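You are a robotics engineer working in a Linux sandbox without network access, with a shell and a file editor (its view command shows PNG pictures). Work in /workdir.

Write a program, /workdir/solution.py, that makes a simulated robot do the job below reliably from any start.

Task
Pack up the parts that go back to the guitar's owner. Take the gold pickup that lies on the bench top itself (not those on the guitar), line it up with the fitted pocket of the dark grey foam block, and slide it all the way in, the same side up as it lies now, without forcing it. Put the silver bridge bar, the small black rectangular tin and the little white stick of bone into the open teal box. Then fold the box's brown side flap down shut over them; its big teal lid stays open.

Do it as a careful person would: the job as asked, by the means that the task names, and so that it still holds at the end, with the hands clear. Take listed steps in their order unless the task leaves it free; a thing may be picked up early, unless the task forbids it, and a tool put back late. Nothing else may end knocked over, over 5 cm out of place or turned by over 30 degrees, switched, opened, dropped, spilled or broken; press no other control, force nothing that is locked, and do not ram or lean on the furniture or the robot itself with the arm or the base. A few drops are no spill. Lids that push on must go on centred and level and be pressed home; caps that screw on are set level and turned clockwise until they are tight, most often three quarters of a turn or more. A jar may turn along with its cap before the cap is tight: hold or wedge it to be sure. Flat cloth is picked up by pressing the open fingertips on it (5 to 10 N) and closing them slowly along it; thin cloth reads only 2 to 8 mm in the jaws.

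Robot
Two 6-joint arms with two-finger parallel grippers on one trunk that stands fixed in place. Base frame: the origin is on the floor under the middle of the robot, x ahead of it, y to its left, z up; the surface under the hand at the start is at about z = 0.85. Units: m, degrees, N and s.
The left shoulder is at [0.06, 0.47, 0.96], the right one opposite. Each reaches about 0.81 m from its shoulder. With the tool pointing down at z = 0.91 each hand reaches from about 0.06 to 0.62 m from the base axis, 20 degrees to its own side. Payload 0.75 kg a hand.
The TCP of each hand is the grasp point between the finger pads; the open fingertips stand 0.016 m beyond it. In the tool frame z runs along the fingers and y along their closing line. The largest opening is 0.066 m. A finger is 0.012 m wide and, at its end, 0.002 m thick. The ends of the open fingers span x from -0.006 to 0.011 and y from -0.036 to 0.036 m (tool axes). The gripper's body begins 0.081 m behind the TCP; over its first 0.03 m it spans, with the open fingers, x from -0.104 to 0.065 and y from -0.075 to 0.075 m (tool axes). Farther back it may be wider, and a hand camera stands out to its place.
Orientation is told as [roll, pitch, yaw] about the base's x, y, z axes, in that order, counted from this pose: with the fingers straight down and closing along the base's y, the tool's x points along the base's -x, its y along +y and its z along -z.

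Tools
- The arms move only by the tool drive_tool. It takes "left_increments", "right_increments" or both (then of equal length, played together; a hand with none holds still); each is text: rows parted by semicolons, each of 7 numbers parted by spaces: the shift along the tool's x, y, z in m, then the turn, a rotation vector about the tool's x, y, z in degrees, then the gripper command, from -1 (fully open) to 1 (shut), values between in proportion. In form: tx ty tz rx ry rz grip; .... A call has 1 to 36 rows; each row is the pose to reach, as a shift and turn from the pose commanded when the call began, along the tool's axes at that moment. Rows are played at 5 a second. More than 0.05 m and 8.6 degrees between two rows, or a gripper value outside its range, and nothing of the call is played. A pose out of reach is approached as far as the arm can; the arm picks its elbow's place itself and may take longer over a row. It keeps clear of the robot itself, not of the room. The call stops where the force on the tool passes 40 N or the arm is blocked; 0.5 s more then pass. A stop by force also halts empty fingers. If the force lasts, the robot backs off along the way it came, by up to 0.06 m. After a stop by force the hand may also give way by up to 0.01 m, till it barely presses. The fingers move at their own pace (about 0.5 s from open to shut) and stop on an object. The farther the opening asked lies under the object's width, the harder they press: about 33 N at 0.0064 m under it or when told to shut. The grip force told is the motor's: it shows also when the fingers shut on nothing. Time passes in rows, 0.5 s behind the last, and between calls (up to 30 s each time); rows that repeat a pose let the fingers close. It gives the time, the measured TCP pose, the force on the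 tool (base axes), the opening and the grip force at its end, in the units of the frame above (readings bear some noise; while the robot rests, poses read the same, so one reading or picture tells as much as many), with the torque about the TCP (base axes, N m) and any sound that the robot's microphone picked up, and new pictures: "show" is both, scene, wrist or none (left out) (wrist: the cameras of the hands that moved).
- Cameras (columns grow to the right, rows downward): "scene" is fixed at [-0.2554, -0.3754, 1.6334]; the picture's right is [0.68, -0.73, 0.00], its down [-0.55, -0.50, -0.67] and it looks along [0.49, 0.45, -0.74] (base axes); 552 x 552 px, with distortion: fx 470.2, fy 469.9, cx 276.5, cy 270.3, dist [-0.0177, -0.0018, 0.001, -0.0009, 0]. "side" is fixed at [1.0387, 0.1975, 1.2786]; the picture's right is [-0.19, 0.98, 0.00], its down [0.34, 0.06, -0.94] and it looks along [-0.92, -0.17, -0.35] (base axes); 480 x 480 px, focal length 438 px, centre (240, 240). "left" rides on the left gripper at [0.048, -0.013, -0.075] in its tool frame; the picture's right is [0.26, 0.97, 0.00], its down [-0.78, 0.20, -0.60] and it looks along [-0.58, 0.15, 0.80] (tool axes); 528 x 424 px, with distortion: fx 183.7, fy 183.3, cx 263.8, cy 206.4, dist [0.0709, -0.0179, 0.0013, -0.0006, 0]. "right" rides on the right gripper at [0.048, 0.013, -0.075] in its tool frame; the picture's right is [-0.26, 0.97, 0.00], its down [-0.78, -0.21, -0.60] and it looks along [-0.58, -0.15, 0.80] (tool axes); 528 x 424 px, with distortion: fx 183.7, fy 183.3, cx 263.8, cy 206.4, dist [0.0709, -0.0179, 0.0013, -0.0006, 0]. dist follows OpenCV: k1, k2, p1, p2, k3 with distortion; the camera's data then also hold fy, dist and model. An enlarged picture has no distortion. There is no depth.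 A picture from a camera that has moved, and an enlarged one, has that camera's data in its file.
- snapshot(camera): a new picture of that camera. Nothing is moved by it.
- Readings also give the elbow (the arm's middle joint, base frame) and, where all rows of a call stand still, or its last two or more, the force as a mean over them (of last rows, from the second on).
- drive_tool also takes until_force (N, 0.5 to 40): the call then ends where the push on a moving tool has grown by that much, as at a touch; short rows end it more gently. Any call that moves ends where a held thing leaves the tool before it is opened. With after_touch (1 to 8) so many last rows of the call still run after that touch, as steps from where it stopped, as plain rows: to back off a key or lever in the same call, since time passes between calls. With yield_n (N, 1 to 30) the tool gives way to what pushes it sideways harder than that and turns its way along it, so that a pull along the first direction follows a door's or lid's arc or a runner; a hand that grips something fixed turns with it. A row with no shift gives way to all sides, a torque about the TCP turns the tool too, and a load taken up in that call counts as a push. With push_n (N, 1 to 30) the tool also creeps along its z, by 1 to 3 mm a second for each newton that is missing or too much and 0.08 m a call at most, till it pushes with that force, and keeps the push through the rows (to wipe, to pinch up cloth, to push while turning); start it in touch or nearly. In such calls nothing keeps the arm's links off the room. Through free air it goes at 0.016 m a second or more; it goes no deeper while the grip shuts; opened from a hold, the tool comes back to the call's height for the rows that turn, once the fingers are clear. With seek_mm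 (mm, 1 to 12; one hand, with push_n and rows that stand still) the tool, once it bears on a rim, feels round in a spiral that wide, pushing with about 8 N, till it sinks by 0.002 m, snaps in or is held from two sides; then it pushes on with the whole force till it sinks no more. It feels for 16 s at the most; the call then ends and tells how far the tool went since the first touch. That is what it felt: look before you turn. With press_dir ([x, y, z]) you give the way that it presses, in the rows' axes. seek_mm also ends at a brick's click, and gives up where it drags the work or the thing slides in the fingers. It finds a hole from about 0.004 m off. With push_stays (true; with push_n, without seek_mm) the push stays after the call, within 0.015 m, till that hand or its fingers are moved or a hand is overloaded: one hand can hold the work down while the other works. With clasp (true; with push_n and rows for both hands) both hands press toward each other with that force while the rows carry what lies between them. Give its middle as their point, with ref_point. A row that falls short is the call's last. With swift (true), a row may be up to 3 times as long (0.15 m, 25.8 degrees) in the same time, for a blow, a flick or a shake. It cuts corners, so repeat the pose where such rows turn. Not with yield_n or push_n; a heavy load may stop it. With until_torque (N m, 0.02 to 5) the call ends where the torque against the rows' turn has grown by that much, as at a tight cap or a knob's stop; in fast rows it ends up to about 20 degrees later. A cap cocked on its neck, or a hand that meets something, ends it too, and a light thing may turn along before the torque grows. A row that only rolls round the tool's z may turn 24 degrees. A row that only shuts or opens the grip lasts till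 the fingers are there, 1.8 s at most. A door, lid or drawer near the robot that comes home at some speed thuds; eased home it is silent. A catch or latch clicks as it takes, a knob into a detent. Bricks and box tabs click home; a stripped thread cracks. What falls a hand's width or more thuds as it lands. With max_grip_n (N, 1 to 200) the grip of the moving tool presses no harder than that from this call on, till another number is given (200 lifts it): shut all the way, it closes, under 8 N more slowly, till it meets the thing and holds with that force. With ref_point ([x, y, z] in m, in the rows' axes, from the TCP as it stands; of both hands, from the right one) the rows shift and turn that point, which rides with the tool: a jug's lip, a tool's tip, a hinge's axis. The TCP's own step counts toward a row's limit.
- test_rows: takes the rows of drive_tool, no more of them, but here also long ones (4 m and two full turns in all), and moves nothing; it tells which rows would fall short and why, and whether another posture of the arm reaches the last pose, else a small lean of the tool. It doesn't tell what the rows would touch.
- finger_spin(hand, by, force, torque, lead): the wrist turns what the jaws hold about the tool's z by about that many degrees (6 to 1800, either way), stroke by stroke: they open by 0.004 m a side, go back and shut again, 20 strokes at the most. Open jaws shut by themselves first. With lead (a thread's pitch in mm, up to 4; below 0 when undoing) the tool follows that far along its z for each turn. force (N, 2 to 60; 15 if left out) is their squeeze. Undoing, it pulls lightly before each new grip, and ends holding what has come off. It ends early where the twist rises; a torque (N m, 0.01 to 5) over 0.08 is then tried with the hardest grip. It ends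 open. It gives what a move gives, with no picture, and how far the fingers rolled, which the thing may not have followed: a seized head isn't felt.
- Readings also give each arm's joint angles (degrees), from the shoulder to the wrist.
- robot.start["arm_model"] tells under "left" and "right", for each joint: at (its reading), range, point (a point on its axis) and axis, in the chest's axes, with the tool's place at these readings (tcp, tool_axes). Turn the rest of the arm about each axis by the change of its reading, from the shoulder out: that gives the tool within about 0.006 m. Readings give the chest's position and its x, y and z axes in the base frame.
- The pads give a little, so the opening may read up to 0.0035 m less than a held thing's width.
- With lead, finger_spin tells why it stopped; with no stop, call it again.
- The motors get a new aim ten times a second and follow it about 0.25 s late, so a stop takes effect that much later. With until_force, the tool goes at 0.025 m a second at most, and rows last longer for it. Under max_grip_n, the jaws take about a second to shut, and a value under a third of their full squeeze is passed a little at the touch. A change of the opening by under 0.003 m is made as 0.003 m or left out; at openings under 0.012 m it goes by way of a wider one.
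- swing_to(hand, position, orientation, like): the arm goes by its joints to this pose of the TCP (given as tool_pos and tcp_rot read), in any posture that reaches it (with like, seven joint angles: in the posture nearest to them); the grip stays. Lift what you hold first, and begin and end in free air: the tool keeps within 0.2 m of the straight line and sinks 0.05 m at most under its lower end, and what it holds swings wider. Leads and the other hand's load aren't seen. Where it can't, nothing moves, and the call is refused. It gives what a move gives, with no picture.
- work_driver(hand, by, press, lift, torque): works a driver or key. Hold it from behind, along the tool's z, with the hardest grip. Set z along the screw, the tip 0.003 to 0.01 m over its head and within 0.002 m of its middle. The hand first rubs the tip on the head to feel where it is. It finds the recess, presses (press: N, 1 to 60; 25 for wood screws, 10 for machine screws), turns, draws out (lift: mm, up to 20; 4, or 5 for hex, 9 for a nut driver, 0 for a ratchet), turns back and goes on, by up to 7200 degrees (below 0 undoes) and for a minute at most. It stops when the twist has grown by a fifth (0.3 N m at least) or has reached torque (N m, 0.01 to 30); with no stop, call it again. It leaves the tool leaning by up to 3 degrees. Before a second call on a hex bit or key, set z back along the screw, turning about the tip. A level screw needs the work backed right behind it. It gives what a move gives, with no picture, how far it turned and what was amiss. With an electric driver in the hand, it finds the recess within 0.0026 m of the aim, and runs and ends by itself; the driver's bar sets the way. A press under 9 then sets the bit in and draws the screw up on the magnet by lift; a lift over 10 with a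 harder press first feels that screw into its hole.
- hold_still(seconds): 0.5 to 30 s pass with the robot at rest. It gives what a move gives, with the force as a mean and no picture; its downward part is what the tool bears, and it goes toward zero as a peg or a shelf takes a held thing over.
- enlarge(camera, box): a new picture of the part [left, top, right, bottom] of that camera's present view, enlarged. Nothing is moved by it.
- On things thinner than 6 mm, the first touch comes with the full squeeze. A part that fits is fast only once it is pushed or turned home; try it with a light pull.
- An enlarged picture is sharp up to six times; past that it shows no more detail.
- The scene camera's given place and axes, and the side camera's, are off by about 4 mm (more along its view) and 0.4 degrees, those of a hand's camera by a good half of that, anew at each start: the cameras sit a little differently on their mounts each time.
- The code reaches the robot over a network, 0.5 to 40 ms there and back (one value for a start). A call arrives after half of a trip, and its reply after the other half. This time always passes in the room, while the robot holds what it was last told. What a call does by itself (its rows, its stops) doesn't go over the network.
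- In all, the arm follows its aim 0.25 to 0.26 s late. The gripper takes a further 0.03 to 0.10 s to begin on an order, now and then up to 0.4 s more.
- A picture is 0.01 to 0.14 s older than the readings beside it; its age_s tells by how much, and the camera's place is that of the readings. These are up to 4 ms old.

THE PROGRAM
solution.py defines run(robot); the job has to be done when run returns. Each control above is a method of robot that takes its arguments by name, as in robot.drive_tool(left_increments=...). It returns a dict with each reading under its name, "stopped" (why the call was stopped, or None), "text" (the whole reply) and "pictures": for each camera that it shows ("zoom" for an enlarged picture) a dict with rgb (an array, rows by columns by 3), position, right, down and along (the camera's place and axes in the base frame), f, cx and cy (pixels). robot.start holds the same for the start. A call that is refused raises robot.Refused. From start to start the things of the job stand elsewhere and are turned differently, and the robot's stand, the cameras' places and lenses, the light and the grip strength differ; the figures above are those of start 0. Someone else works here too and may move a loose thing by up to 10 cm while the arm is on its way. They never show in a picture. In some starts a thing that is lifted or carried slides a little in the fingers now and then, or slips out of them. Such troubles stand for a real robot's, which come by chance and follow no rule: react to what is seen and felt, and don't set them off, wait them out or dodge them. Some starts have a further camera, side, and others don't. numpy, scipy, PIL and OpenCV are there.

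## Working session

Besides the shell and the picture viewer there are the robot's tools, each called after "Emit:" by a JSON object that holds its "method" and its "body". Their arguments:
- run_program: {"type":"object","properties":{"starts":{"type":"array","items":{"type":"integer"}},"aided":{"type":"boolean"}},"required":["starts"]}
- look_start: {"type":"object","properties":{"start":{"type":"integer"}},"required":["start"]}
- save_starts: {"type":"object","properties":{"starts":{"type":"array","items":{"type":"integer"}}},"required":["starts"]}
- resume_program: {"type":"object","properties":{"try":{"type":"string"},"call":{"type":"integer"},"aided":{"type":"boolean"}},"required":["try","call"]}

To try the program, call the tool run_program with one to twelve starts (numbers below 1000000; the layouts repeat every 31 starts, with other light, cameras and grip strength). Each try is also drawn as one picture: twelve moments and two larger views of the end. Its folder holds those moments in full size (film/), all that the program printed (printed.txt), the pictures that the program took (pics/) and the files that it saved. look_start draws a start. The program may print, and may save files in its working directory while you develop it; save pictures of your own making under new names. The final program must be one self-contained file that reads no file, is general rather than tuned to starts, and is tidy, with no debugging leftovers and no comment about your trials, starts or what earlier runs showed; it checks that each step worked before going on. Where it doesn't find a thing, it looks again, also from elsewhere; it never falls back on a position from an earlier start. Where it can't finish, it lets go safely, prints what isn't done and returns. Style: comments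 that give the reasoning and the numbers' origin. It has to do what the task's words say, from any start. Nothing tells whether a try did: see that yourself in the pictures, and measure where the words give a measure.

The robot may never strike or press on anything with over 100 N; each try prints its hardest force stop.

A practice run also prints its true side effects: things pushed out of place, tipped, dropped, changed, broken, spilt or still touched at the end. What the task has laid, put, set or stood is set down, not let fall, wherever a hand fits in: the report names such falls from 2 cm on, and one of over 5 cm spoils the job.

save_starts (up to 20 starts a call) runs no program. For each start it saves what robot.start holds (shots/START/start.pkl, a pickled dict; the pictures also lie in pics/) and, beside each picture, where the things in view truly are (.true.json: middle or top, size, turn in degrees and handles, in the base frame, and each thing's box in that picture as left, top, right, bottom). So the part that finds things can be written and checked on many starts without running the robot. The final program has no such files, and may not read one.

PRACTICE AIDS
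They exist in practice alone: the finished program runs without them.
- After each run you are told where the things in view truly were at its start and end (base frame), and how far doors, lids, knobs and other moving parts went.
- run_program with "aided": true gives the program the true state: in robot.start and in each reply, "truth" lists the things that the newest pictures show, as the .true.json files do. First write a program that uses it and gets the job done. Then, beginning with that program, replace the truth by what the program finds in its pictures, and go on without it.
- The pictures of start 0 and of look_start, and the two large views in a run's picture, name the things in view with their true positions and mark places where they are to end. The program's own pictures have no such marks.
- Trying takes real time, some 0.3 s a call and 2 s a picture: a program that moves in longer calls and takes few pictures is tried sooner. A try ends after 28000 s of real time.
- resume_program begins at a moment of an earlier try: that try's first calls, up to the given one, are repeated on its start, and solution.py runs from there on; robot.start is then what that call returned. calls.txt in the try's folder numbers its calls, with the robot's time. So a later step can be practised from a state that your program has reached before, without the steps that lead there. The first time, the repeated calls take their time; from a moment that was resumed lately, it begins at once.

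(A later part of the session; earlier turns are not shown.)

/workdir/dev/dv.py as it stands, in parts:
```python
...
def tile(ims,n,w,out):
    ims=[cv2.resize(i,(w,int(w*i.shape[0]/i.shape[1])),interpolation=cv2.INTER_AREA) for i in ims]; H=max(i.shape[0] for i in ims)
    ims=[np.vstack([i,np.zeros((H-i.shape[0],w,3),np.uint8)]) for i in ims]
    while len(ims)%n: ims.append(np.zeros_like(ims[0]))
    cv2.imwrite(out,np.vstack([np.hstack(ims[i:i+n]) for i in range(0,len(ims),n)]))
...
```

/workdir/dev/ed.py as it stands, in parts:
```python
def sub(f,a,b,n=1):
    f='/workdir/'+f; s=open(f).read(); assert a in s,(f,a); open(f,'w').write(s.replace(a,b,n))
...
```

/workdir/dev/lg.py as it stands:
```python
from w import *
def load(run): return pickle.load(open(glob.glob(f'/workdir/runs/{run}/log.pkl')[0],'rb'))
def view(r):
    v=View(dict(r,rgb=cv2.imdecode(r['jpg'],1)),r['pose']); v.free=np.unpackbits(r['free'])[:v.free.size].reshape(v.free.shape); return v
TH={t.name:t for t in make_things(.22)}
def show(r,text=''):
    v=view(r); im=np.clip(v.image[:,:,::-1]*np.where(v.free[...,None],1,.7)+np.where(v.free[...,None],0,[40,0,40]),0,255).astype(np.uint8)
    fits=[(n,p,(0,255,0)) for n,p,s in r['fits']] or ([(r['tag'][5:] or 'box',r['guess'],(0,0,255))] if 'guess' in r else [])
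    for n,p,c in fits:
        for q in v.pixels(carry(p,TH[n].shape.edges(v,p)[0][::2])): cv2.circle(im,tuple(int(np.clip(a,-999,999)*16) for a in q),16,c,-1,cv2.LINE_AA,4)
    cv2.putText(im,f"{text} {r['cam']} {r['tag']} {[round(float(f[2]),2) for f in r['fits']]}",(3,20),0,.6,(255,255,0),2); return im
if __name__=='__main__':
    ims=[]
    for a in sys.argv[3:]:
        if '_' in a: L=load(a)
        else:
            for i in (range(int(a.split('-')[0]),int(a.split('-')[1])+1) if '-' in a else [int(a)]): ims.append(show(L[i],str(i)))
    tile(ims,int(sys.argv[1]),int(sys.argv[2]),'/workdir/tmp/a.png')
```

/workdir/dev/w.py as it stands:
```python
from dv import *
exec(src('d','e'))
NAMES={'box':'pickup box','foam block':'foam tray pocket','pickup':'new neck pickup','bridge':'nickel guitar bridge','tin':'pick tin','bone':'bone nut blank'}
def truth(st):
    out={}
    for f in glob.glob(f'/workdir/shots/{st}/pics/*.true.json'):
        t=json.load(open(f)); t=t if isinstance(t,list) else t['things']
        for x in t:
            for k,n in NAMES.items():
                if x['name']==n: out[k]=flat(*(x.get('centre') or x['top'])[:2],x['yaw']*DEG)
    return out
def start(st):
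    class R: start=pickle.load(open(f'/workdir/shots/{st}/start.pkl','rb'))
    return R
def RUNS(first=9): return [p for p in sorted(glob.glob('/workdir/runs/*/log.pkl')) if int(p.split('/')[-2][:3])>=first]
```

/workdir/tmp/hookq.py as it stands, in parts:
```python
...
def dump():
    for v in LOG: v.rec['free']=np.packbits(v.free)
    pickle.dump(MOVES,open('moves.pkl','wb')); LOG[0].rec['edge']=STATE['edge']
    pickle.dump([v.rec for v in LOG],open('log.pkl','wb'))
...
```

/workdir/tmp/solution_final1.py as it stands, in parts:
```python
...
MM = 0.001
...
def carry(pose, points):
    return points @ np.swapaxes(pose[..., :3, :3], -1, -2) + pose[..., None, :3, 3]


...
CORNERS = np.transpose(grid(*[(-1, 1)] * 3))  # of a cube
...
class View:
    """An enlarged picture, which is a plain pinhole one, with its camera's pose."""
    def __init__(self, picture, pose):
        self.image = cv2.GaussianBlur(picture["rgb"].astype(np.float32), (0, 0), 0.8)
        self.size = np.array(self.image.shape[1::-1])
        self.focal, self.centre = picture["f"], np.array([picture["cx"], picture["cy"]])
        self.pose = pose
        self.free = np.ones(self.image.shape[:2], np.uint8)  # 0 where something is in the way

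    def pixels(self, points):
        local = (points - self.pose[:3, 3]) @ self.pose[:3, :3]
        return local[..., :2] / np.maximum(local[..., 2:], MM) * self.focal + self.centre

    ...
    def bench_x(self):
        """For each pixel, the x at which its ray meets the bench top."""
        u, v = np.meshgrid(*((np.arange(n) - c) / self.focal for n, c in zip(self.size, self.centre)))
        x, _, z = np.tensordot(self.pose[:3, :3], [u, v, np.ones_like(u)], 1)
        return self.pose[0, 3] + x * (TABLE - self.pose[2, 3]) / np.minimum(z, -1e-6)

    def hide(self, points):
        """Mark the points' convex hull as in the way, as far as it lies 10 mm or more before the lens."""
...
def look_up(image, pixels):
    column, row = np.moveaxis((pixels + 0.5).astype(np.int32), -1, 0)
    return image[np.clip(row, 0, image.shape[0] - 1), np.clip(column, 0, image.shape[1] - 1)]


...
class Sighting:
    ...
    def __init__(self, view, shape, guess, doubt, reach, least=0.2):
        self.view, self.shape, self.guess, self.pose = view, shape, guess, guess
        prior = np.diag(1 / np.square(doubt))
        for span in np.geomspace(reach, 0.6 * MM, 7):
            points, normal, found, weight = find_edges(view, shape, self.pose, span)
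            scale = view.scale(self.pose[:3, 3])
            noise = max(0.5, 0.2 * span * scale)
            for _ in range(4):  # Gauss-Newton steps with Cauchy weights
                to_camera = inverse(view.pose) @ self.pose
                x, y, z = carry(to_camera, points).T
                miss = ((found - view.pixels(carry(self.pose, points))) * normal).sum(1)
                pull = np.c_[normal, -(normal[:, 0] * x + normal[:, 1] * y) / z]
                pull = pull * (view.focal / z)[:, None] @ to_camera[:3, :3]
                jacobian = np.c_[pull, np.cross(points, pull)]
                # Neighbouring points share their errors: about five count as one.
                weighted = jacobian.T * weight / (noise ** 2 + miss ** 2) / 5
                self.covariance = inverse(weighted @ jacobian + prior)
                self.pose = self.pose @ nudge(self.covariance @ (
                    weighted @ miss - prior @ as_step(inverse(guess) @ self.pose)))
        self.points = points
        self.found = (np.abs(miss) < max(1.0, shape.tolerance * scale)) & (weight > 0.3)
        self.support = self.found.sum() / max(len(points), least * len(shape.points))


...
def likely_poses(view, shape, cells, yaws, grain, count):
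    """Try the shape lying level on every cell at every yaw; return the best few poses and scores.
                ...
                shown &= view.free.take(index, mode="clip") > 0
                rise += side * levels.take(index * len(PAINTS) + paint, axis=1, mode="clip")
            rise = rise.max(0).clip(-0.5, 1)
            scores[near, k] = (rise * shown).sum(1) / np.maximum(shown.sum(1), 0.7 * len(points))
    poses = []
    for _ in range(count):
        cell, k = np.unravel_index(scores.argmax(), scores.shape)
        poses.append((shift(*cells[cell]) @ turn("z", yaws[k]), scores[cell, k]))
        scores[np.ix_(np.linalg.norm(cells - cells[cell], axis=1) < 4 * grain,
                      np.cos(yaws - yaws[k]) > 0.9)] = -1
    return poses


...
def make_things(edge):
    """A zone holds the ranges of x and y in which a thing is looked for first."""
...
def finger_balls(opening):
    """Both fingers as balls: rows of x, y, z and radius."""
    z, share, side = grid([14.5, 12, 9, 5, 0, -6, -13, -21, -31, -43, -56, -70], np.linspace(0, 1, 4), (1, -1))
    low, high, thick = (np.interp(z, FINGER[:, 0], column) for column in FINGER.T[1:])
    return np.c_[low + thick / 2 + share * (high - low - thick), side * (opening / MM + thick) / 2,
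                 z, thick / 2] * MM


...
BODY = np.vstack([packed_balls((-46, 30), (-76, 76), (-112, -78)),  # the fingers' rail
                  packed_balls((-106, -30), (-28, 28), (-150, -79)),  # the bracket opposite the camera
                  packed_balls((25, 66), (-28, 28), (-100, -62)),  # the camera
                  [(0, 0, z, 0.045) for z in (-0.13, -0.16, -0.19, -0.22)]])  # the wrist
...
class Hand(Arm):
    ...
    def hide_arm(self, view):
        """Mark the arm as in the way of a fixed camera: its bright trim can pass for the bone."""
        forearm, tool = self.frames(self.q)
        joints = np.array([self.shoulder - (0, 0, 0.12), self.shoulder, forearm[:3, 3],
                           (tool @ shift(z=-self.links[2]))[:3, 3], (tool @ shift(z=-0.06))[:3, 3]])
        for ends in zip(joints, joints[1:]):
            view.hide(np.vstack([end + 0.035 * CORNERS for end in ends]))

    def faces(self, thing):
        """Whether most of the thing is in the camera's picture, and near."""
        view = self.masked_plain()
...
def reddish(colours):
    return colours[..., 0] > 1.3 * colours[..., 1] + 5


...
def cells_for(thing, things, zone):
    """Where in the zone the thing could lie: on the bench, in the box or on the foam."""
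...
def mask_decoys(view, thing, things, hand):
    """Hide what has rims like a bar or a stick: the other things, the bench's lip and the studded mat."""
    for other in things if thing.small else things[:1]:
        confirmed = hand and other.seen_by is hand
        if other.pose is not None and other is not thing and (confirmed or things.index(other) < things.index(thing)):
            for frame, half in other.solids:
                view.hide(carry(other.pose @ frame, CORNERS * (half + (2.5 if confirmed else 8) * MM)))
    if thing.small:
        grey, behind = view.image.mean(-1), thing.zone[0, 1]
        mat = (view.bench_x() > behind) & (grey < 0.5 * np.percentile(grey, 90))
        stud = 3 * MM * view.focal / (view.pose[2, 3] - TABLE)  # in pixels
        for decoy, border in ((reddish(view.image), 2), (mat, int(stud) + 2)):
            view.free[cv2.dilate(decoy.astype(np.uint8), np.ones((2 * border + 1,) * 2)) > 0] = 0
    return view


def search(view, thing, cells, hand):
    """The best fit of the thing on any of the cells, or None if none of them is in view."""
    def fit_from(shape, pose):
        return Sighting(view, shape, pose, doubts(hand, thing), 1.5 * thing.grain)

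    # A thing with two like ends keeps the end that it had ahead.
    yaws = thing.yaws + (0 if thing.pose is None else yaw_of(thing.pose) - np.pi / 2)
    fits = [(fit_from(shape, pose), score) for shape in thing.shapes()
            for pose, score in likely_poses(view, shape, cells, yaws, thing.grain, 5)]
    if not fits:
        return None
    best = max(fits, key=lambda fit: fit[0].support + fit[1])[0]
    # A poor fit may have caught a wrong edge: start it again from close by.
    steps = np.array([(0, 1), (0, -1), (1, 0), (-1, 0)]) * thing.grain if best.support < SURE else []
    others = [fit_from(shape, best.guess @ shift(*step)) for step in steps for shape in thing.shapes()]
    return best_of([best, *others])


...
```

```bash
cd /workdir && cat > dev/q4.py <<'E'
from lg import *
exec(src('g'))
np.set_printoptions(precision=2,suppress=True)
out=[]
for p in RUNS(13):
    L=pickle.load(open(p,'rb')); edge=L[0].get('edge',.22)
    for i,r in enumerate(L):
        for n,pose,s in r['fits']:
            if n not in('bridge','tin','bone') or n not in r['truth']: continue
            v=view(r); grey=v.image.mean(-1)
            mat=(v.bench_x()>edge+.29)&(grey<.5*np.percentile(grey,90)); red=reddish(v.image)
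            px=v.pixels(carry(pose,TH[n].shape.points*.7))
            out.append((p.split('/')[-2],i,r['tag'],r['cam'],float(s),np.linalg.norm((pose-r['truth'][n])[:2,3])/MM,look_up(red,px).mean(),look_up(mat,px).mean(),r.get('handled')))
pickle.dump(out,open('tmp/foreign.pkl','wb'))
good=[o for o in out if o[5]<30]; bad=[o for o in out if o[5]>=30]
print(len(good),len(bad))
for o in good:
    if o[6]+o[7]>.08: print('good',o[:4],np.round(o[4:8],2),o[8])
for o in bad:
    if not o[0].endswith('146') or o[1]<85: print('bad',o[:4],np.round(o[4:8],2),o[8])
E
OMP_NUM_THREADS=1 python3 dev/q4.py
```

```text
2106 153
good ('014_start20', 46, 'spot bridge', 'right') [ 0.74 16.38  0.    0.13] True
good ('014_start20', 47, 'spot bridge', 'right') [ 0.71 28.85  0.    0.3 ] True
good ('014_start28', 32, 'spot bridge', 'right') [0.82 3.79 0.2  0.  ] False
good ('014_start28', 34, 'spot bridge', 'right') [0.76 5.31 0.34 0.  ] False
good ('014_start29', 5, 'sweep bridge', 'scene') [0.   6.68 0.11 0.  ] False
good ('017_start84', 5, 'sweep bridge', 'scene') [ 0.   23.49  0.26  0.  ] False
good ('017_start84', 34, 'spot bridge', 'right') [ 0.96 11.8   0.15  0.  ] False
good ('029_start115', 5, 'sweep bridge', 'scene') [0.   1.95 0.16 0.  ] False
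good ('029_start115', 34, 'spot bridge', 'right') [ 0.76 11.56  0.16  0.  ] False
good ('029_start118', 45, 'spot bridge', 'right') [ 0.63 28.82  0.31  0.  ] False
good ('029_start118', 46, 'spot bridge', 'right') [ 0.77 29.61  0.3   0.  ] False
good ('029_start118', 47, 'spot bridge', 'right') [ 0.63 29.59  0.3   0.  ] False
bad ('013_start0', 7, 'sweep bone', 'scene') [  0.   345.85   0.     0.  ] False
bad ('013_start0', 42, 'sweep bone', 'scene') [  0.   347.69   0.     0.  ] False
bad ('014_start20', 48, 'spot bridge', 'right') [ 0.86 47.21  0.    0.88] True
bad ('014_start20', 49, 'spot bridge', 'right') [ 0.87 57.39  0.    0.96] True
bad ('014_start20', 50, 'spot bridge', 'right') [ 0.78 57.13  0.    0.96] True
bad ('014_start20', 51, 'spot bridge', 'right') [ 0.93 45.7   0.    0.96] True
bad ('014_start20', 52, 'spot bridge', 'right') [ 0.75 46.32  0.    0.94] True
bad ('014_start20', 53, 'spot bridge', 'right') [ 0.76 46.2   0.    0.78] True
bad ('014_start20', 54, 'spot bridge', 'right') [ 0.84 46.12  0.    0.94] True
bad ('014_start20', 55, 'spot bridge', 'right') [ 0.81 46.5   0.    0.94] True
bad ('014_start20', 56, 'spot bridge', 'right') [ 0.78 46.53  0.    0.94] True
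bad ('014_start20', 57, 'spot bridge', 'right') [ 0.86 46.26  0.    0.95] True
bad ('014_start20', 58, 'spot bridge', 'right') [ 0.84 46.63  0.    0.95] True
bad ('014_start20', 59, 'spot bridge', 'right') [ 0.8  46.92  0.    0.93] True
bad ('014_start20', 60, 'spot bridge', 'right') [ 0.84 46.33  0.    0.94] True
bad ('014_start20', 61, 'spot bridge', 'right') [ 0.8  46.28  0.    0.95] True
bad ('014_start20', 62, 'spot bridge', 'right') [ 0.76 46.22  0.    0.89] True
bad ('014_start20', 63, 'spot bridge', 'right') [ 0.82 46.29  0.    0.95] True
bad ('014_start20', 64, 'spot bridge', 'right') [ 0.79 45.94  0.    0.82] True
bad ('014_start20', 65, 'spot bridge', 'right') [ 0.76 46.42  0.    0.91] True
bad ('014_start20', 66, 'spot bridge', 'right') [ 0.82 46.32  0.    0.95] True
bad ('014_start20', 67, 'spot bridge', 'right') [ 0.78 46.64  0.    0.93] True
bad ('014_start20', 68, 'spot bridge', 'right') [ 0.79 46.64  0.    0.94] True
bad ('014_start20', 69, 'spot bridge', 'right') [ 0.77 46.6   0.    0.94] True
bad ('014_start20', 80, 'spot bridge', 'right') [ 0.81 45.53  0.    0.81] True
bad ('014_start20', 81, 'spot bridge', 'right') [ 0.75 47.41  0.    0.8 ] True
bad ('014_start20', 82, 'spot bridge', 'right') [ 0.85 48.55  0.    0.94] True
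bad ('014_start20', 83, 'spot bridge', 'right') [ 0.88 64.2   0.    0.92] True
bad ('014_start20', 84, 'spot bridge', 'right') [ 0.91 49.87  0.    0.95] True
bad ('014_start27', 6, 'sweep bridge', 'scene') [  0.   173.11   0.     0.  ] False
bad ('014_start27', 7, 'sweep tin', 'scene') [ 0.   66.67  0.    0.38] False
bad ('014_start27', 36, 'sweep bridge', 'right') [  0.   286.27   0.     0.97] False
bad ('014_start27', 37, 'spot bridge', 'right') [  0.81 290.33   0.     0.66] False
bad ('014_start27', 38, 'spot bridge', 'right') [  0.8  291.64   0.     0.94] False
bad ('014_start27', 39, 'spot bridge', 'right') [  0.96 292.49   0.     0.6 ] False
bad ('014_start27', 40, 'spot tin', 'right') [  0.84 117.84   0.     0.9 ] False
bad ('014_start27', 41, 'spot tin', 'right') [  0.86 133.88   0.     0.79] False
bad ('014_start27', 42, 'spot tin', 'right') [  0.79 132.14   0.     0.77] False
bad ('014_start27', 43, 'spot tin', 'right') [  0.83 131.72   0.     0.96] False
bad ('014_start27', 47, 'spot bridge', 'right') [  0.78 294.     0.     0.69] False
bad ('014_start27', 48, 'spot bridge', 'right') [  0.9  293.47   0.     0.68] False
bad ('014_start27', 49, 'spot bridge', 'right') [  0.79 293.8    0.     0.71] False
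bad ('014_start27', 50, 'spot bridge', 'right') [  0.82 292.85   0.     0.64] False
bad ('014_start27', 51, 'spot bridge', 'right') [  0.74 294.07   0.     0.9 ] False
bad ('014_start27', 52, 'spot bridge', 'right') [  0.86 293.42   0.     0.94] False
bad ('014_start27', 53, 'spot bridge', 'right') [  0.81 285.45   0.     0.96] False
bad ('014_start27', 54, 'spot bridge', 'right') [  0.77 301.93   0.     0.98] False
bad ('014_start27', 55, 'spot bridge', 'right') [  0.79 335.52   0.     0.92] False
bad ('014_start27', 56, 'spot bridge', 'right') [  0.81 311.41   0.     0.96] False
bad ('014_start27', 57, 'spot bridge', 'right') [  0.87 311.45   0.     0.91] False
bad ('014_start27', 58, 'spot bridge', 'right') [  0.73 311.64   0.     0.9 ] False
bad ('014_start27', 59, 'spot bridge', 'right') [  0.82 312.38   0.     0.95] False
bad ('014_start27', 60, 'spot bridge', 'right') [  0.87 312.53   0.     0.93] False
bad ('014_start27', 61, 'spot bridge', 'right') [  0.91 309.73   0.     0.92] False
bad ('014_start27', 62, 'spot bridge', 'right') [  0.89 310.1    0.     0.93] False
bad ('014_start27', 63, 'spot bridge', 'right') [  0.88 310.85   0.     0.9 ] False
bad ('014_start27', 64, 'spot bridge', 'right') [  0.8  345.35   0.     0.89] False
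bad ('014_start27', 65, 'spot bridge', 'right') [  0.77 345.46   0.     0.92] False
bad ('014_start27', 66, 'spot bridge', 'right') [  0.74 354.86   0.     0.92] False
bad ('014_start27', 67, 'spot bridge', 'right') [  0.85 319.76   0.     0.92] False
bad ('014_start27', 68, 'spot bridge', 'right') [  0.77 288.55   0.     0.98] False
bad ('014_start27', 69, 'spot bridge', 'right') [  0.87 320.79   0.     0.95] False
bad ('014_start27', 70, 'spot bridge', 'right') [  0.89 314.21   0.     0.99] False
bad ('014_start27', 71, 'spot tin', 'right') [  0.87 136.06   0.     0.99] False
bad ('014_start27', 72, 'spot tin', 'right') [  0.85 154.99   0.     0.89] False
bad ('014_start27', 73, 'spot tin', 'right') [  0.86 154.8    0.     0.86] False
bad ('014_start27', 74, 'spot tin', 'right') [  0.83 167.55   0.     0.9 ] False
bad ('014_start27', 75, 'spot tin', 'right') [  0.79 167.67   0.     0.9 ] False
bad ('014_start27', 76, 'spot tin', 'right') [  0.78 182.7    0.     0.66] False
bad ('014_start27', 77, 'spot tin', 'right') [  0.79 198.57   0.     0.69] False
bad ('014_start27', 78, 'spot tin', 'right') [  0.77 198.01   0.     0.89] False
bad ('014_start27', 79, 'spot tin', 'right') [  0.76 198.48   0.     0.77] False
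bad ('014_start27', 80, 'spot tin', 'right') [  0.76 198.06   0.     0.84] True
bad ('014_start27', 81, 'spot tin', 'right') [  0.74 197.66   0.     0.89] True
bad ('014_start27', 82, 'spot tin', 'right') [  0.75 198.1    0.     0.84] True
bad ('014_start27', 83, 'spot tin', 'right') [  0.79 197.96   0.     0.86] True
bad ('014_start27', 84, 'spot tin', 'right') [  0.82 214.59   0.     0.89] True
bad ('014_start27', 85, 'spot tin', 'right') [  0.76 214.3    0.     0.93] True
bad ('014_start27', 86, 'spot tin', 'right') [  0.79 215.25   0.     0.83] True
bad ('014_start27', 87, 'spot tin', 'right') [  0.81 215.48   0.     0.85] True
bad ('014_start27', 88, 'spot tin', 'right') [  0.77 215.45   0.     0.81] True
bad ('014_start27', 89, 'spot tin', 'right') [  0.76 215.18   0.     0.81] True
bad ('014_start27', 90, 'spot tin', 'right') [  0.82 215.65   0.     0.85] True
bad ('014_start27', 91, 'spot tin', 'right') [  0.77 215.61   0.     0.85] True
bad ('014_start27', 92, 'spot tin', 'right') [  0.81 215.54   0.     0.76] True
bad ('014_start27', 93, 'spot tin', 'right') [  0.8  215.69   0.     0.85] True
bad ('014_start27', 94, 'spot tin', 'right') [  0.82 215.38   0.     0.84] True
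bad ('014_start27', 95, 'spot tin', 'right') [  0.77 215.56   0.     0.78] True
bad ('014_start27', 96, 'spot tin', 'right') [  0.76 215.29   0.     0.85] True
bad ('014_start27', 102, 'spot bridge', 'right') [  0.81 287.85   0.     0.81] False
bad ('014_start27', 103, 'spot bridge', 'right') [  0.79 288.67   0.     0.85] False
bad ('014_start27', 104, 'spot bridge', 'right') [  0.89 288.94   0.     0.72] False
bad ('014_start27', 105, 'spot bridge', 'right') [  0.82 288.69   0.     0.85] True
bad ('014_start27', 106, 'spot bridge', 'right') [  0.78 288.51   0.     0.83] True
bad ('014_start27', 107, 'spot bridge', 'right') [  0.85 289.     0.     0.71] True
bad ('014_start27', 108, 'spot tin', 'right') [  0.88 217.22   0.     0.85] True
bad ('014_start27', 109, 'spot tin', 'right') [  0.77 219.55   0.     0.9 ] True
bad ('014_start27', 110, 'spot tin', 'right') [  0.79 241.22   0.     0.83] True
bad ('014_start27', 111, 'spot tin', 'right') [  0.75 224.02   0.     0.92] True
bad ('014_start27', 112, 'spot tin', 'right') [  0.81 245.98   0.     0.91] True
bad ('015_start27', 6, 'sweep bridge', 'scene') [  0.   167.83   0.     0.  ] False
bad ('015_start27', 8, 'sweep tin', 'side') [  0.   222.67   0.     0.  ] False
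bad ('015_start27', 9, 'sweep bone', 'scene') [ 0.   99.44  0.    0.  ] False
bad ('015_start27', 45, 'sweep tin', 'right') [  0.  224.5   0.    0. ] False
bad ('015_start27', 47, 'sweep tin', 'scene') [ 0.   82.78  0.    0.  ] False
bad ('017_start58', 32, 'sweep bridge', 'scene') [  0.   188.11   0.     0.  ] False
bad ('029_start110', 5, 'sweep bridge', 'scene') [ 0.   66.63  0.    0.  ] False
bad ('029_start110', 7, 'sweep tin', 'side') [  0.   174.89   0.     0.  ] False
bad ('029_start113', 5, 'sweep bridge', 'scene') [  0.   166.15   0.     0.  ] False
bad ('029_start113', 36, 'sweep bridge', 'right') [  0.   180.75   0.09   0.  ] False
bad ('029_start113', 38, 'sweep bridge', 'scene') [  0.  182.8   0.    0. ] False
bad ('031_start121', 5, 'sweep bridge', 'scene') [  0.  195.9   0.    0. ] False
bad ('033_start125', 5, 'sweep bridge', 'scene') [  0.   179.26   0.     0.  ] False
bad ('033_start125', 8, 'sweep bone', 'side') [  0.   193.43   0.28   0.  ] False
bad ('033_start125', 45, 'sweep bone', 'right') [  0.   299.67   0.02   0.  ] False
bad ('039_start138', 50, 'spot bone', 'right') [ 0.57 38.13  0.    0.  ] False
bad ('043_start146', 6, 'sweep bridge', 'side') [  0.  403.8   0.    0. ] False
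bad ('043_start146', 64, 'sweep bridge', 'side') [  0. 426.   0.   0.] False
bad ('043_start146', 66, 'sweep bridge', 'right') [  0.   403.82   0.34   0.  ] False
bad ('043_start146', 67, 'spot bridge', 'right') [  0.63 405.2    0.52   0.  ] False
bad ('043_start146', 70, 'spot bridge', 'right') [  0.57 402.27   0.49   0.  ] False
bad ('043_start146', 73, 'spot bridge', 'right') [  0.63 403.46   0.52   0.  ] False
bad ('043_start146', 80, 'spot bridge', 'right') [  0.75 396.06   0.57   0.  ] False
bad ('043_start146', 81, 'spot bridge', 'right') [  0.66 401.61   0.39   0.  ] False
bad ('043_start146', 83, 'spot bridge', 'right') [  0.58 399.73   0.31   0.  ] False
bad ('043_start146', 84, 'spot bridge', 'right') [  0.57 401.41   0.34   0.  ] False
```

```bash
cd /workdir && OMP_NUM_THREADS=1 python3 dev/lg.py 4 420 014_start28 32 34 029_start118 45 46 017_start84 34 029_start115 34 043_start146 67 80 81 83 66 6
```

```text
(no output)
```

View /workdir/tmp/a.png

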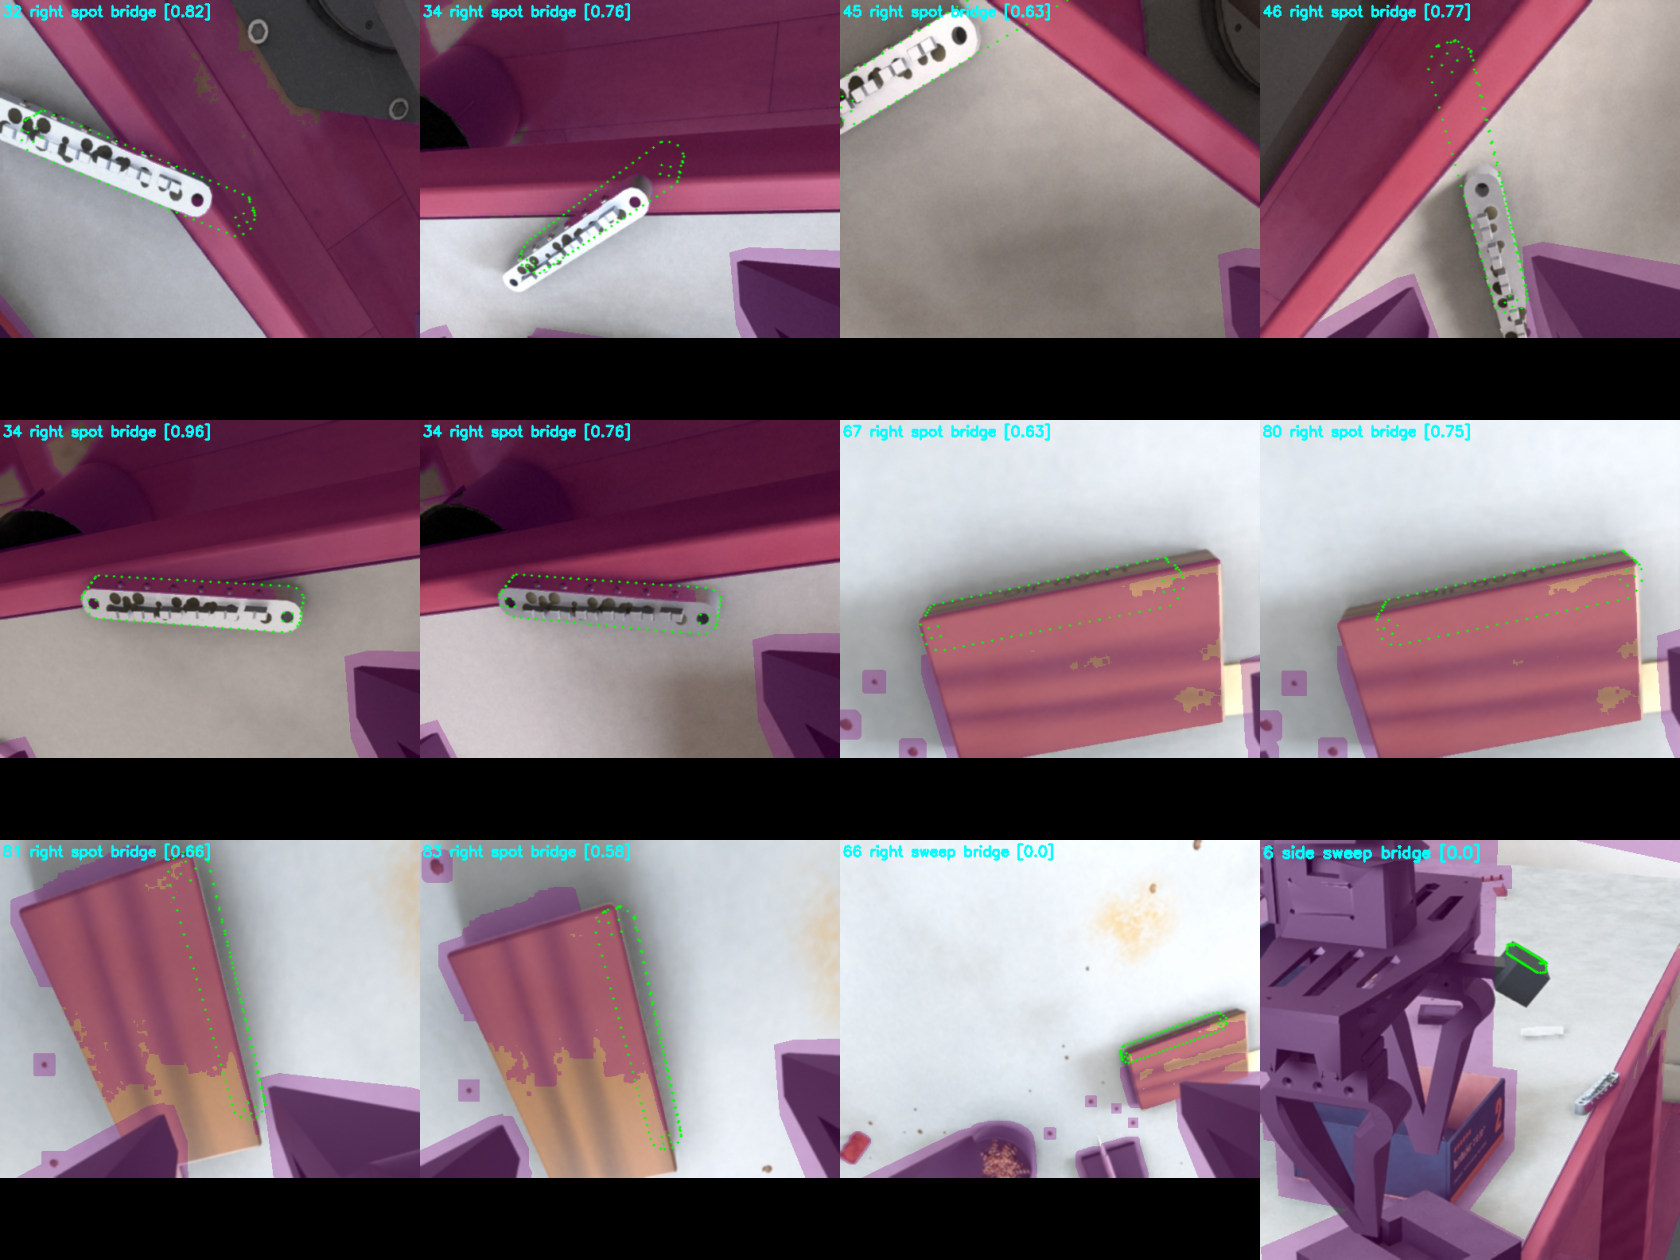

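```bash
cd /workdir && mkdir -p tmp/src_v1 && cp src/*.py tmp/src_v1/ && cat dev/ed.py && cat dev/dv.py | head -30 && cd dev && python3 - <<'E'
from ed import *
sub(C,'''        self.free = np.ones(self.image.shape[:2], np.uint8)  # 0 where something is in the way
''','''        self.free = np.ones(self.image.shape[:2], np.uint8)  # 0 where something is in the way
        self.foreign = np.zeros(self.image.shape[:2], bool)  # where the thing looked for cannot be
''')
sub(C,'''        self.support = self.found.sum() / max(len(points), least * len(shape.points))
''','''        # Hidden edges count neither for nor against a fit, but the middle of its top must not look foreign.
        ridge = shape.points * (0.9, 0.3, 0) + (0, 0, shape.points[:, 2].max())
        fitting = 1 - look_up(view.foreign, view.pixels(carry(self.pose, ridge))).mean()
        self.support = fitting * self.found.sum() / max(len(points), least * len(shape.points))
''')
sub(C,'''        scores[np.ix_(np.linalg.norm(cells - cells[cell], axis=1) < 4 * grain,
                      np.cos(yaws - yaws[k]) > 0.9)] = -1
''','''        distance = np.linalg.norm(cells - cells[cell], axis=1)
        scores[np.ix_(distance < 4 * grain, np.cos(yaws - yaws[k]) > 0.9)] = -1
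        scores[distance < 15 * grain] *= 0.93  # so that one patch of clutter does not take up all the tries
''')
sub(G,'''            view.free[cv2.dilate(decoy.astype(np.uint8), np.ones((2 * border + 1,) * 2)) > 0] = 0
''','''            view.foreign |= decoy
            view.free[cv2.dilate(decoy.astype(np.uint8), np.ones((2 * border + 1,) * 2)) > 0] = 0
''')
sub(G,'''likely_poses(view, shape, cells, yaws, thing.grain, 5)]''','''likely_poses(view, shape, cells, yaws, thing.grain, 8)]''')
sub(E,'''            view.hide(np.vstack([end + 0.035 * CORNERS for end in ends]))
''','''            view.hide(np.vstack([end + 0.035 * CORNERS for end in ends]))
        for balls in (BODY, finger_balls(self.width)):
            view.hide(np.vstack([centre + 0.015 * CORNERS for centre in carry(tool, balls[:, :3])]))
''')
E
cd /workdir && cat > dev/q5.py <<'E'
# sweeps on logged fixed-camera pictures: old vs new
import sys
from lg import *
import w, glob
which=sys.argv[1]
def rd(k): return open(glob.glob(f'/workdir/{which}/{k}_*.py')[0]).read()
for k in 'cdg': exec(rd(k))
def view(r):
    v=View(dict(r,rgb=cv2.imdecode(r['jpg'],1)),r['pose']); v.free=np.unpackbits(r['free'])[:v.free.size].reshape(v.free.shape); return v
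out={}
for p in RUNS(14):
    L=pickle.load(open(p,'rb')); edge=L[0].get('edge')
    if edge is None: continue
    for i,r in enumerate(L):
        if not r['tag'].startswith('sweep'): continue
        n=r['tag'][6:]
        if n not in('bridge','tin','bone') or n not in r['truth'] or 'zone' not in r: continue
        things=make_things(edge); t={t.name:t for t in things}[n]; t.handled=r['handled']
        v=mask_decoys(view(r),t,things,None)
        class H: calibrated=r['calibrated']
        f=search(v,t,cells_for(t,things,r['zone']),H if r['cam'] in('left','right') else None)
        out[p.split('/')[-2],i,r['cam'],n]=(f.support,np.linalg.norm((f.pose-r['truth'][n])[:2,3])/MM) if f else (0,0)
pickle.dump(out,open(f'tmp/sw_{which[-2:]}.pkl','wb'))
E
(OMP_NUM_THREADS=1 timeout 3000 python3 dev/q5.py tmp/src_v1 > tmp/q5a.txt 2>&1 &) ; OMP_NUM_THREADS=1 timeout 3000 python3 dev/q5.py src; sleep 5; cat tmp/q5a.txt; ls -la tmp/sw_*
```

```text
def sub(f,a,b,n=1):
    f='/workdir/'+f; s=open(f).read(); assert a in s,(f,a); open(f,'w').write(s.replace(a,b,n))
def cut(f,a,b,new):
    """replace from a up to (not including) b; b=None: to the end"""
    f='/workdir/'+f; s=open(f).read(); i=s.index(a); j=len(s) if b is None else s.index(b,i+1); open(f,'w').write(s[:i]+new+s[j:])
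A,B,C,D,E,F,G,H=['src/'+n+'.py' for n in 'a_head b_arm c_view d_things e_hand f_plan g_eyes h_job'.split()]
import sys,pickle,json,glob
def src(*names): return ''.join(open(f).read() for n in names for f in sorted(glob.glob(f'/workdir/src/{n}_*.py')))
exec(src('a','b','c'))
np.set_printoptions(suppress=True,linewidth=200,precision=1)
def pinhole(p,z=2.5,box=None):
    K=np.array([[p['f'],0,p['cx']],[0,p.get('fy',p['f']),p['cy']],[0,0,1]]); H,W=p['rgb'].shape[:2]; l,t,r,b=box or (0,0,W,H)
    K2=np.array([[p['f']*z,0,(p['cx']-l)*z],[0,p['f']*z,(p['cy']-t)*z],[0,0,1]])
    m=cv2.initUndistortRectifyMap(K,np.array(p.get('dist',[0]*5),float),None,K2,(int((r-l)*z),int((b-t)*z)),cv2.CV_32FC1)
    return dict(p,rgb=cv2.remap(p['rgb'],*m,cv2.INTER_CUBIC),f=K2[0,0],cx=K2[0,2],cy=K2[1,2])
def draw(s,out=None,z=1,text=''):
    v=s.view; im=np.clip(v.image[:,:,::-1]*np.where(v.free[...,None],1,.7)+np.where(v.free[...,None],0,[40,0,40]),0,255).astype(np.uint8)
    im=cv2.resize(im,None,fx=z,fy=z,interpolation=cv2.INTER_CUBIC)
    for p,g in zip(v.pixels(carry(s.pose,s.points)),s.found): cv2.circle(im,tuple(int(((a+.5)*z-.5)*16) for a in p),20,(0,255,0) if g else (0,0,255),-1,cv2.LINE_AA,4)
    cv2.putText(im,f'{text} {s.support:.2f}',(3,30),0,.6,(255,255,0),2)
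    if out: cv2.imwrite(out,im)
    return im
def tile(ims,n,w,out):
    ims=[cv2.resize(i,(w,int(w*i.shape[0]/i.shape[1])),interpolation=cv2.INTER_AREA) for i in ims]; H=max(i.shape[0] for i in ims)
    ims=[np.vstack([i,np.zeros((H-i.shape[0],w,3),np.uint8)]) for i in ims]
    while len(ims)%n: ims.append(np.zeros_like(ims[0]))
    cv2.imwrite(out,np.vstack([np.hstack(ims[i:i+n]) for i in range(0,len(ims),n)]))
def ba(build,par,sig,views,poses,doubt,reaches,guesses=None,verbose=True):
    """alternate: linearised joint solve of shape parameters and poses"""
    par=np.array(par,float); par0=par.copy(); n=len(par); guesses=guesses or list(poses); poses=list(poses)
    for reach in reaches:
        S=build(par); dP=[]
        for k in range(n):
            for eps in (1e-4,-1e-4):
                p=par.copy(); p[k]+=eps; S2=build(p)
                if len(S2.points)==len(S.points): dP.append((S2.points-S.points)/eps); break
Still running in the background as job /tmp/bash_jobs.1000/45d79a4f67f6 (pid 23573).
```

```bash
cd /workdir && cat tmp/q5a.txt; ls -la tmp/sw_*; cat > dev/q6.py <<'E'
import pickle,numpy as np
a=pickle.load(open('tmp/sw_v1.pkl','rb')); b=pickle.load(open('tmp/sw_rc.pkl','rb'))
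def cls(x): return 'none' if x[0]<=.45 else 'ok' if x[1]<35 else 'FALSE'
from collections import Counter
for d in(a,b): print(sorted(Counter((k[2],k[3],cls(v)) for k,v in d.items()).items()))
for k in a:
    if cls(a[k])!=cls(b[k]) or (cls(b[k])!='ok' and k[2]=='scene') or cls(b[k])=='FALSE': print(k,cls(a[k]),np.round(a[k],2),'->',cls(b[k]),np.round(b[k],2))
E
python3 dev/q6.py
```

```text
-rw-r--r-- 1 agent agent 19364 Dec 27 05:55 tmp/sw_rc.pkl
-rw-r--r-- 1 agent agent 19364 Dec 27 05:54 tmp/sw_v1.pkl
[(('right', 'bone', 'none'), 1), (('right', 'bone', 'ok'), 5), (('right', 'bridge', 'FALSE'), 2), (('right', 'bridge', 'none'), 3), (('right', 'bridge', 'ok'), 6), (('right', 'tin', 'FALSE'), 1), (('right', 'tin', 'none'), 2), (('right', 'tin', 'ok'), 4), (('scene', 'bone', 'FALSE'), 1), (('scene', 'bone', 'none'), 2), (('scene', 'bone', 'ok'), 71), (('scene', 'bridge', 'FALSE'), 8), (('scene', 'bridge', 'none'), 6), (('scene', 'bridge', 'ok'), 63), (('scene', 'tin', 'FALSE'), 1), (('scene', 'tin', 'none'), 4), (('scene', 'tin', 'ok'), 72), (('side', 'bone', 'FALSE'), 1), (('side', 'bone', 'ok'), 1), (('side', 'bridge', 'FALSE'), 2), (('side', 'bridge', 'ok'), 4), (('side', 'tin', 'FALSE'), 2), (('side', 'tin', 'none'), 1), (('side', 'tin', 'ok'), 1)]
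[(('right', 'bone', 'FALSE'), 1), (('right', 'bone', 'ok'), 5), (('right', 'bridge', 'FALSE'), 1), (('right', 'bridge', 'none'), 4), (('right', 'bridge', 'ok'), 6), (('right', 'tin', 'FALSE'), 1), (('right', 'tin', 'none'), 1), (('right', 'tin', 'ok'), 5), (('scene', 'bone', 'FALSE'), 2), (('scene', 'bone', 'none'), 1), (('scene', 'bone', 'ok'), 71), (('scene', 'bridge', 'FALSE'), 8), (('scene', 'bridge', 'none'), 6), (('scene', 'bridge', 'ok'), 63), (('scene', 'tin', 'FALSE'), 2), (('scene', 'tin', 'none'), 3), (('scene', 'tin', 'ok'), 72), (('side', 'bone', 'none'), 1), (('side', 'bone', 'ok'), 1), (('side', 'bridge', 'FALSE'), 2), (('side', 'bridge', 'ok'), 4), (('side', 'tin', 'FALSE'), 2), (('side', 'tin', 'none'), 1), (('side', 'tin', 'ok'), 1)]
('014_start18', 5, 'scene', 'bridge') none [  0.34 272.82] -> none [  0.33 279.28]
('014_start27', 6, 'scene', 'bridge') FALSE [  0.48 169.15] -> FALSE [  0.48 169.15]
('014_start27', 7, 'scene', 'tin') none [ 0.38 61.47] -> none [ 0.38 61.47]
('015_start27', 6, 'scene', 'bridge') FALSE [  0.5  167.83] -> FALSE [  0.62 173.11]
('015_start27', 7, 'scene', 'tin') none [ 0.38 61.46] -> none [ 0.38 61.46]
('015_start27', 8, 'side', 'tin') FALSE [  0.51 222.67] -> FALSE [  0.51 222.67]
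('015_start27', 9, 'scene', 'bone') FALSE [ 0.5  99.44] -> FALSE [ 0.5  99.44]
('015_start27', 45, 'right', 'tin') FALSE [  0.51 224.5 ] -> FALSE [  0.51 224.5 ]
('015_start27', 47, 'scene', 'tin') FALSE [ 0.48 82.78] -> FALSE [ 0.48 82.78]
('017_start58', 5, 'scene', 'bridge') none [  0.36 208.7 ] -> none [  0.36 208.7 ]
('017_start58', 32, 'scene', 'bridge') FALSE [  0.47 188.11] -> FALSE [  0.47 188.11]
('029_start110', 5, 'scene', 'bridge') FALSE [ 0.51 66.63] -> FALSE [ 0.51 66.63]
('029_start110', 6, 'scene', 'tin') none [  0.2  111.97] -> none [  0.14 104.73]
('029_start110', 7, 'side', 'tin') FALSE [  0.57 174.89] -> FALSE [  0.57 174.89]
('029_start111', 5, 'scene', 'bridge') none [  0.37 243.88] -> none [  0.37 243.88]
('029_start113', 5, 'scene', 'bridge') FALSE [  0.51 166.15] -> FALSE [  0.51 166.15]
('029_start113', 6, 'scene', 'tin') none [ 0.26 50.95] -> FALSE [  0.48 198.86]
('029_start113', 36, 'right', 'bridge') FALSE [  0.47 180.75] -> none [  0.36 180.75]
('029_start113', 38, 'scene', 'bridge') FALSE [  0.56 182.8 ] -> FALSE [  0.56 182.8 ]
('029_start115', 5, 'scene', 'bridge') ok [0.57 1.95] -> none [  0.36 284.06]
('029_start119', 51, 'right', 'tin') none [  0.23 180.68] -> ok [ 0.54 28.66]
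('031_start121', 5, 'scene', 'bridge') FALSE [  0.53 195.9 ] -> FALSE [  0.53 195.9 ]
('031_start122', 5, 'scene', 'bridge') ok [ 0.55 13.47] -> FALSE [  0.5 157.2]
('031_start123', 7, 'scene', 'bone') none [  0.43 222.23] -> none [  0.36 251.27]
('033_start125', 5, 'scene', 'bridge') FALSE [  0.48 179.26] -> none [  0.37 172.46]
('033_start125', 7, 'scene', 'bone') none [  0.36 307.94] -> FALSE [  0.47 184.09]
('033_start125', 8, 'side', 'bone') FALSE [  0.71 193.43] -> none [  0.43 199.04]
('033_start125', 45, 'right', 'bone') none [  0.34 284.86] -> FALSE [  0.53 262.55]
('039_start142', 5, 'scene', 'bridge') none [  0.32 299.04] -> none [  0.32 299.04]
('043_start146', 5, 'scene', 'bridge') none [  0.43 252.  ] -> ok [0.46 8.29]
('043_start146', 6, 'side', 'bridge') FALSE [  0.66 403.8 ] -> FALSE [  0.66 403.8 ]
('043_start146', 63, 'scene', 'bridge') none [  0.4  336.33] -> ok [0.91 8.77]
('043_start146', 64, 'side', 'bridge') FALSE [  0.68 427.29] -> FALSE [  0.68 427.29]
('043_start146', 66, 'right', 'bridge') FALSE [  0.72 405.85] -> FALSE [  0.48 403.77]
```

```bash
cd /workdir && cat > dev/q7.py <<'E'
from lg import *
ims=[]
for run,i in [('014_start18',5),('015_start27',6),('017_start58',5),('029_start110',5),('029_start111',5),('029_start113',5),('029_start115',5),('031_start121',5),('031_start122',5),('033_start125',5),('039_start142',5),('043_start146',5)]:
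    r=load(run)[i]; v=view(r); T=r['truth']['bridge']; r['fits']=[]
    im=show(r,''); c=v.pixels(T[:3,3]).astype(int); im=cv2.copyMakeBorder(im,70,70,70,70,0)
    im=cv2.resize(im[c[1]:c[1]+140,c[0]:c[0]+140],(420,420),interpolation=cv2.INTER_CUBIC); cv2.putText(im,run,(3,20),0,.6,(255,255,0),2); cv2.circle(im,(210,210),4,(0,255,0),1); ims.append(im)
tile(ims,4,420,'tmp/a.png')
E
OMP_NUM_THREADS=1 python3 dev/q7.py
```

```text
(no output)
```

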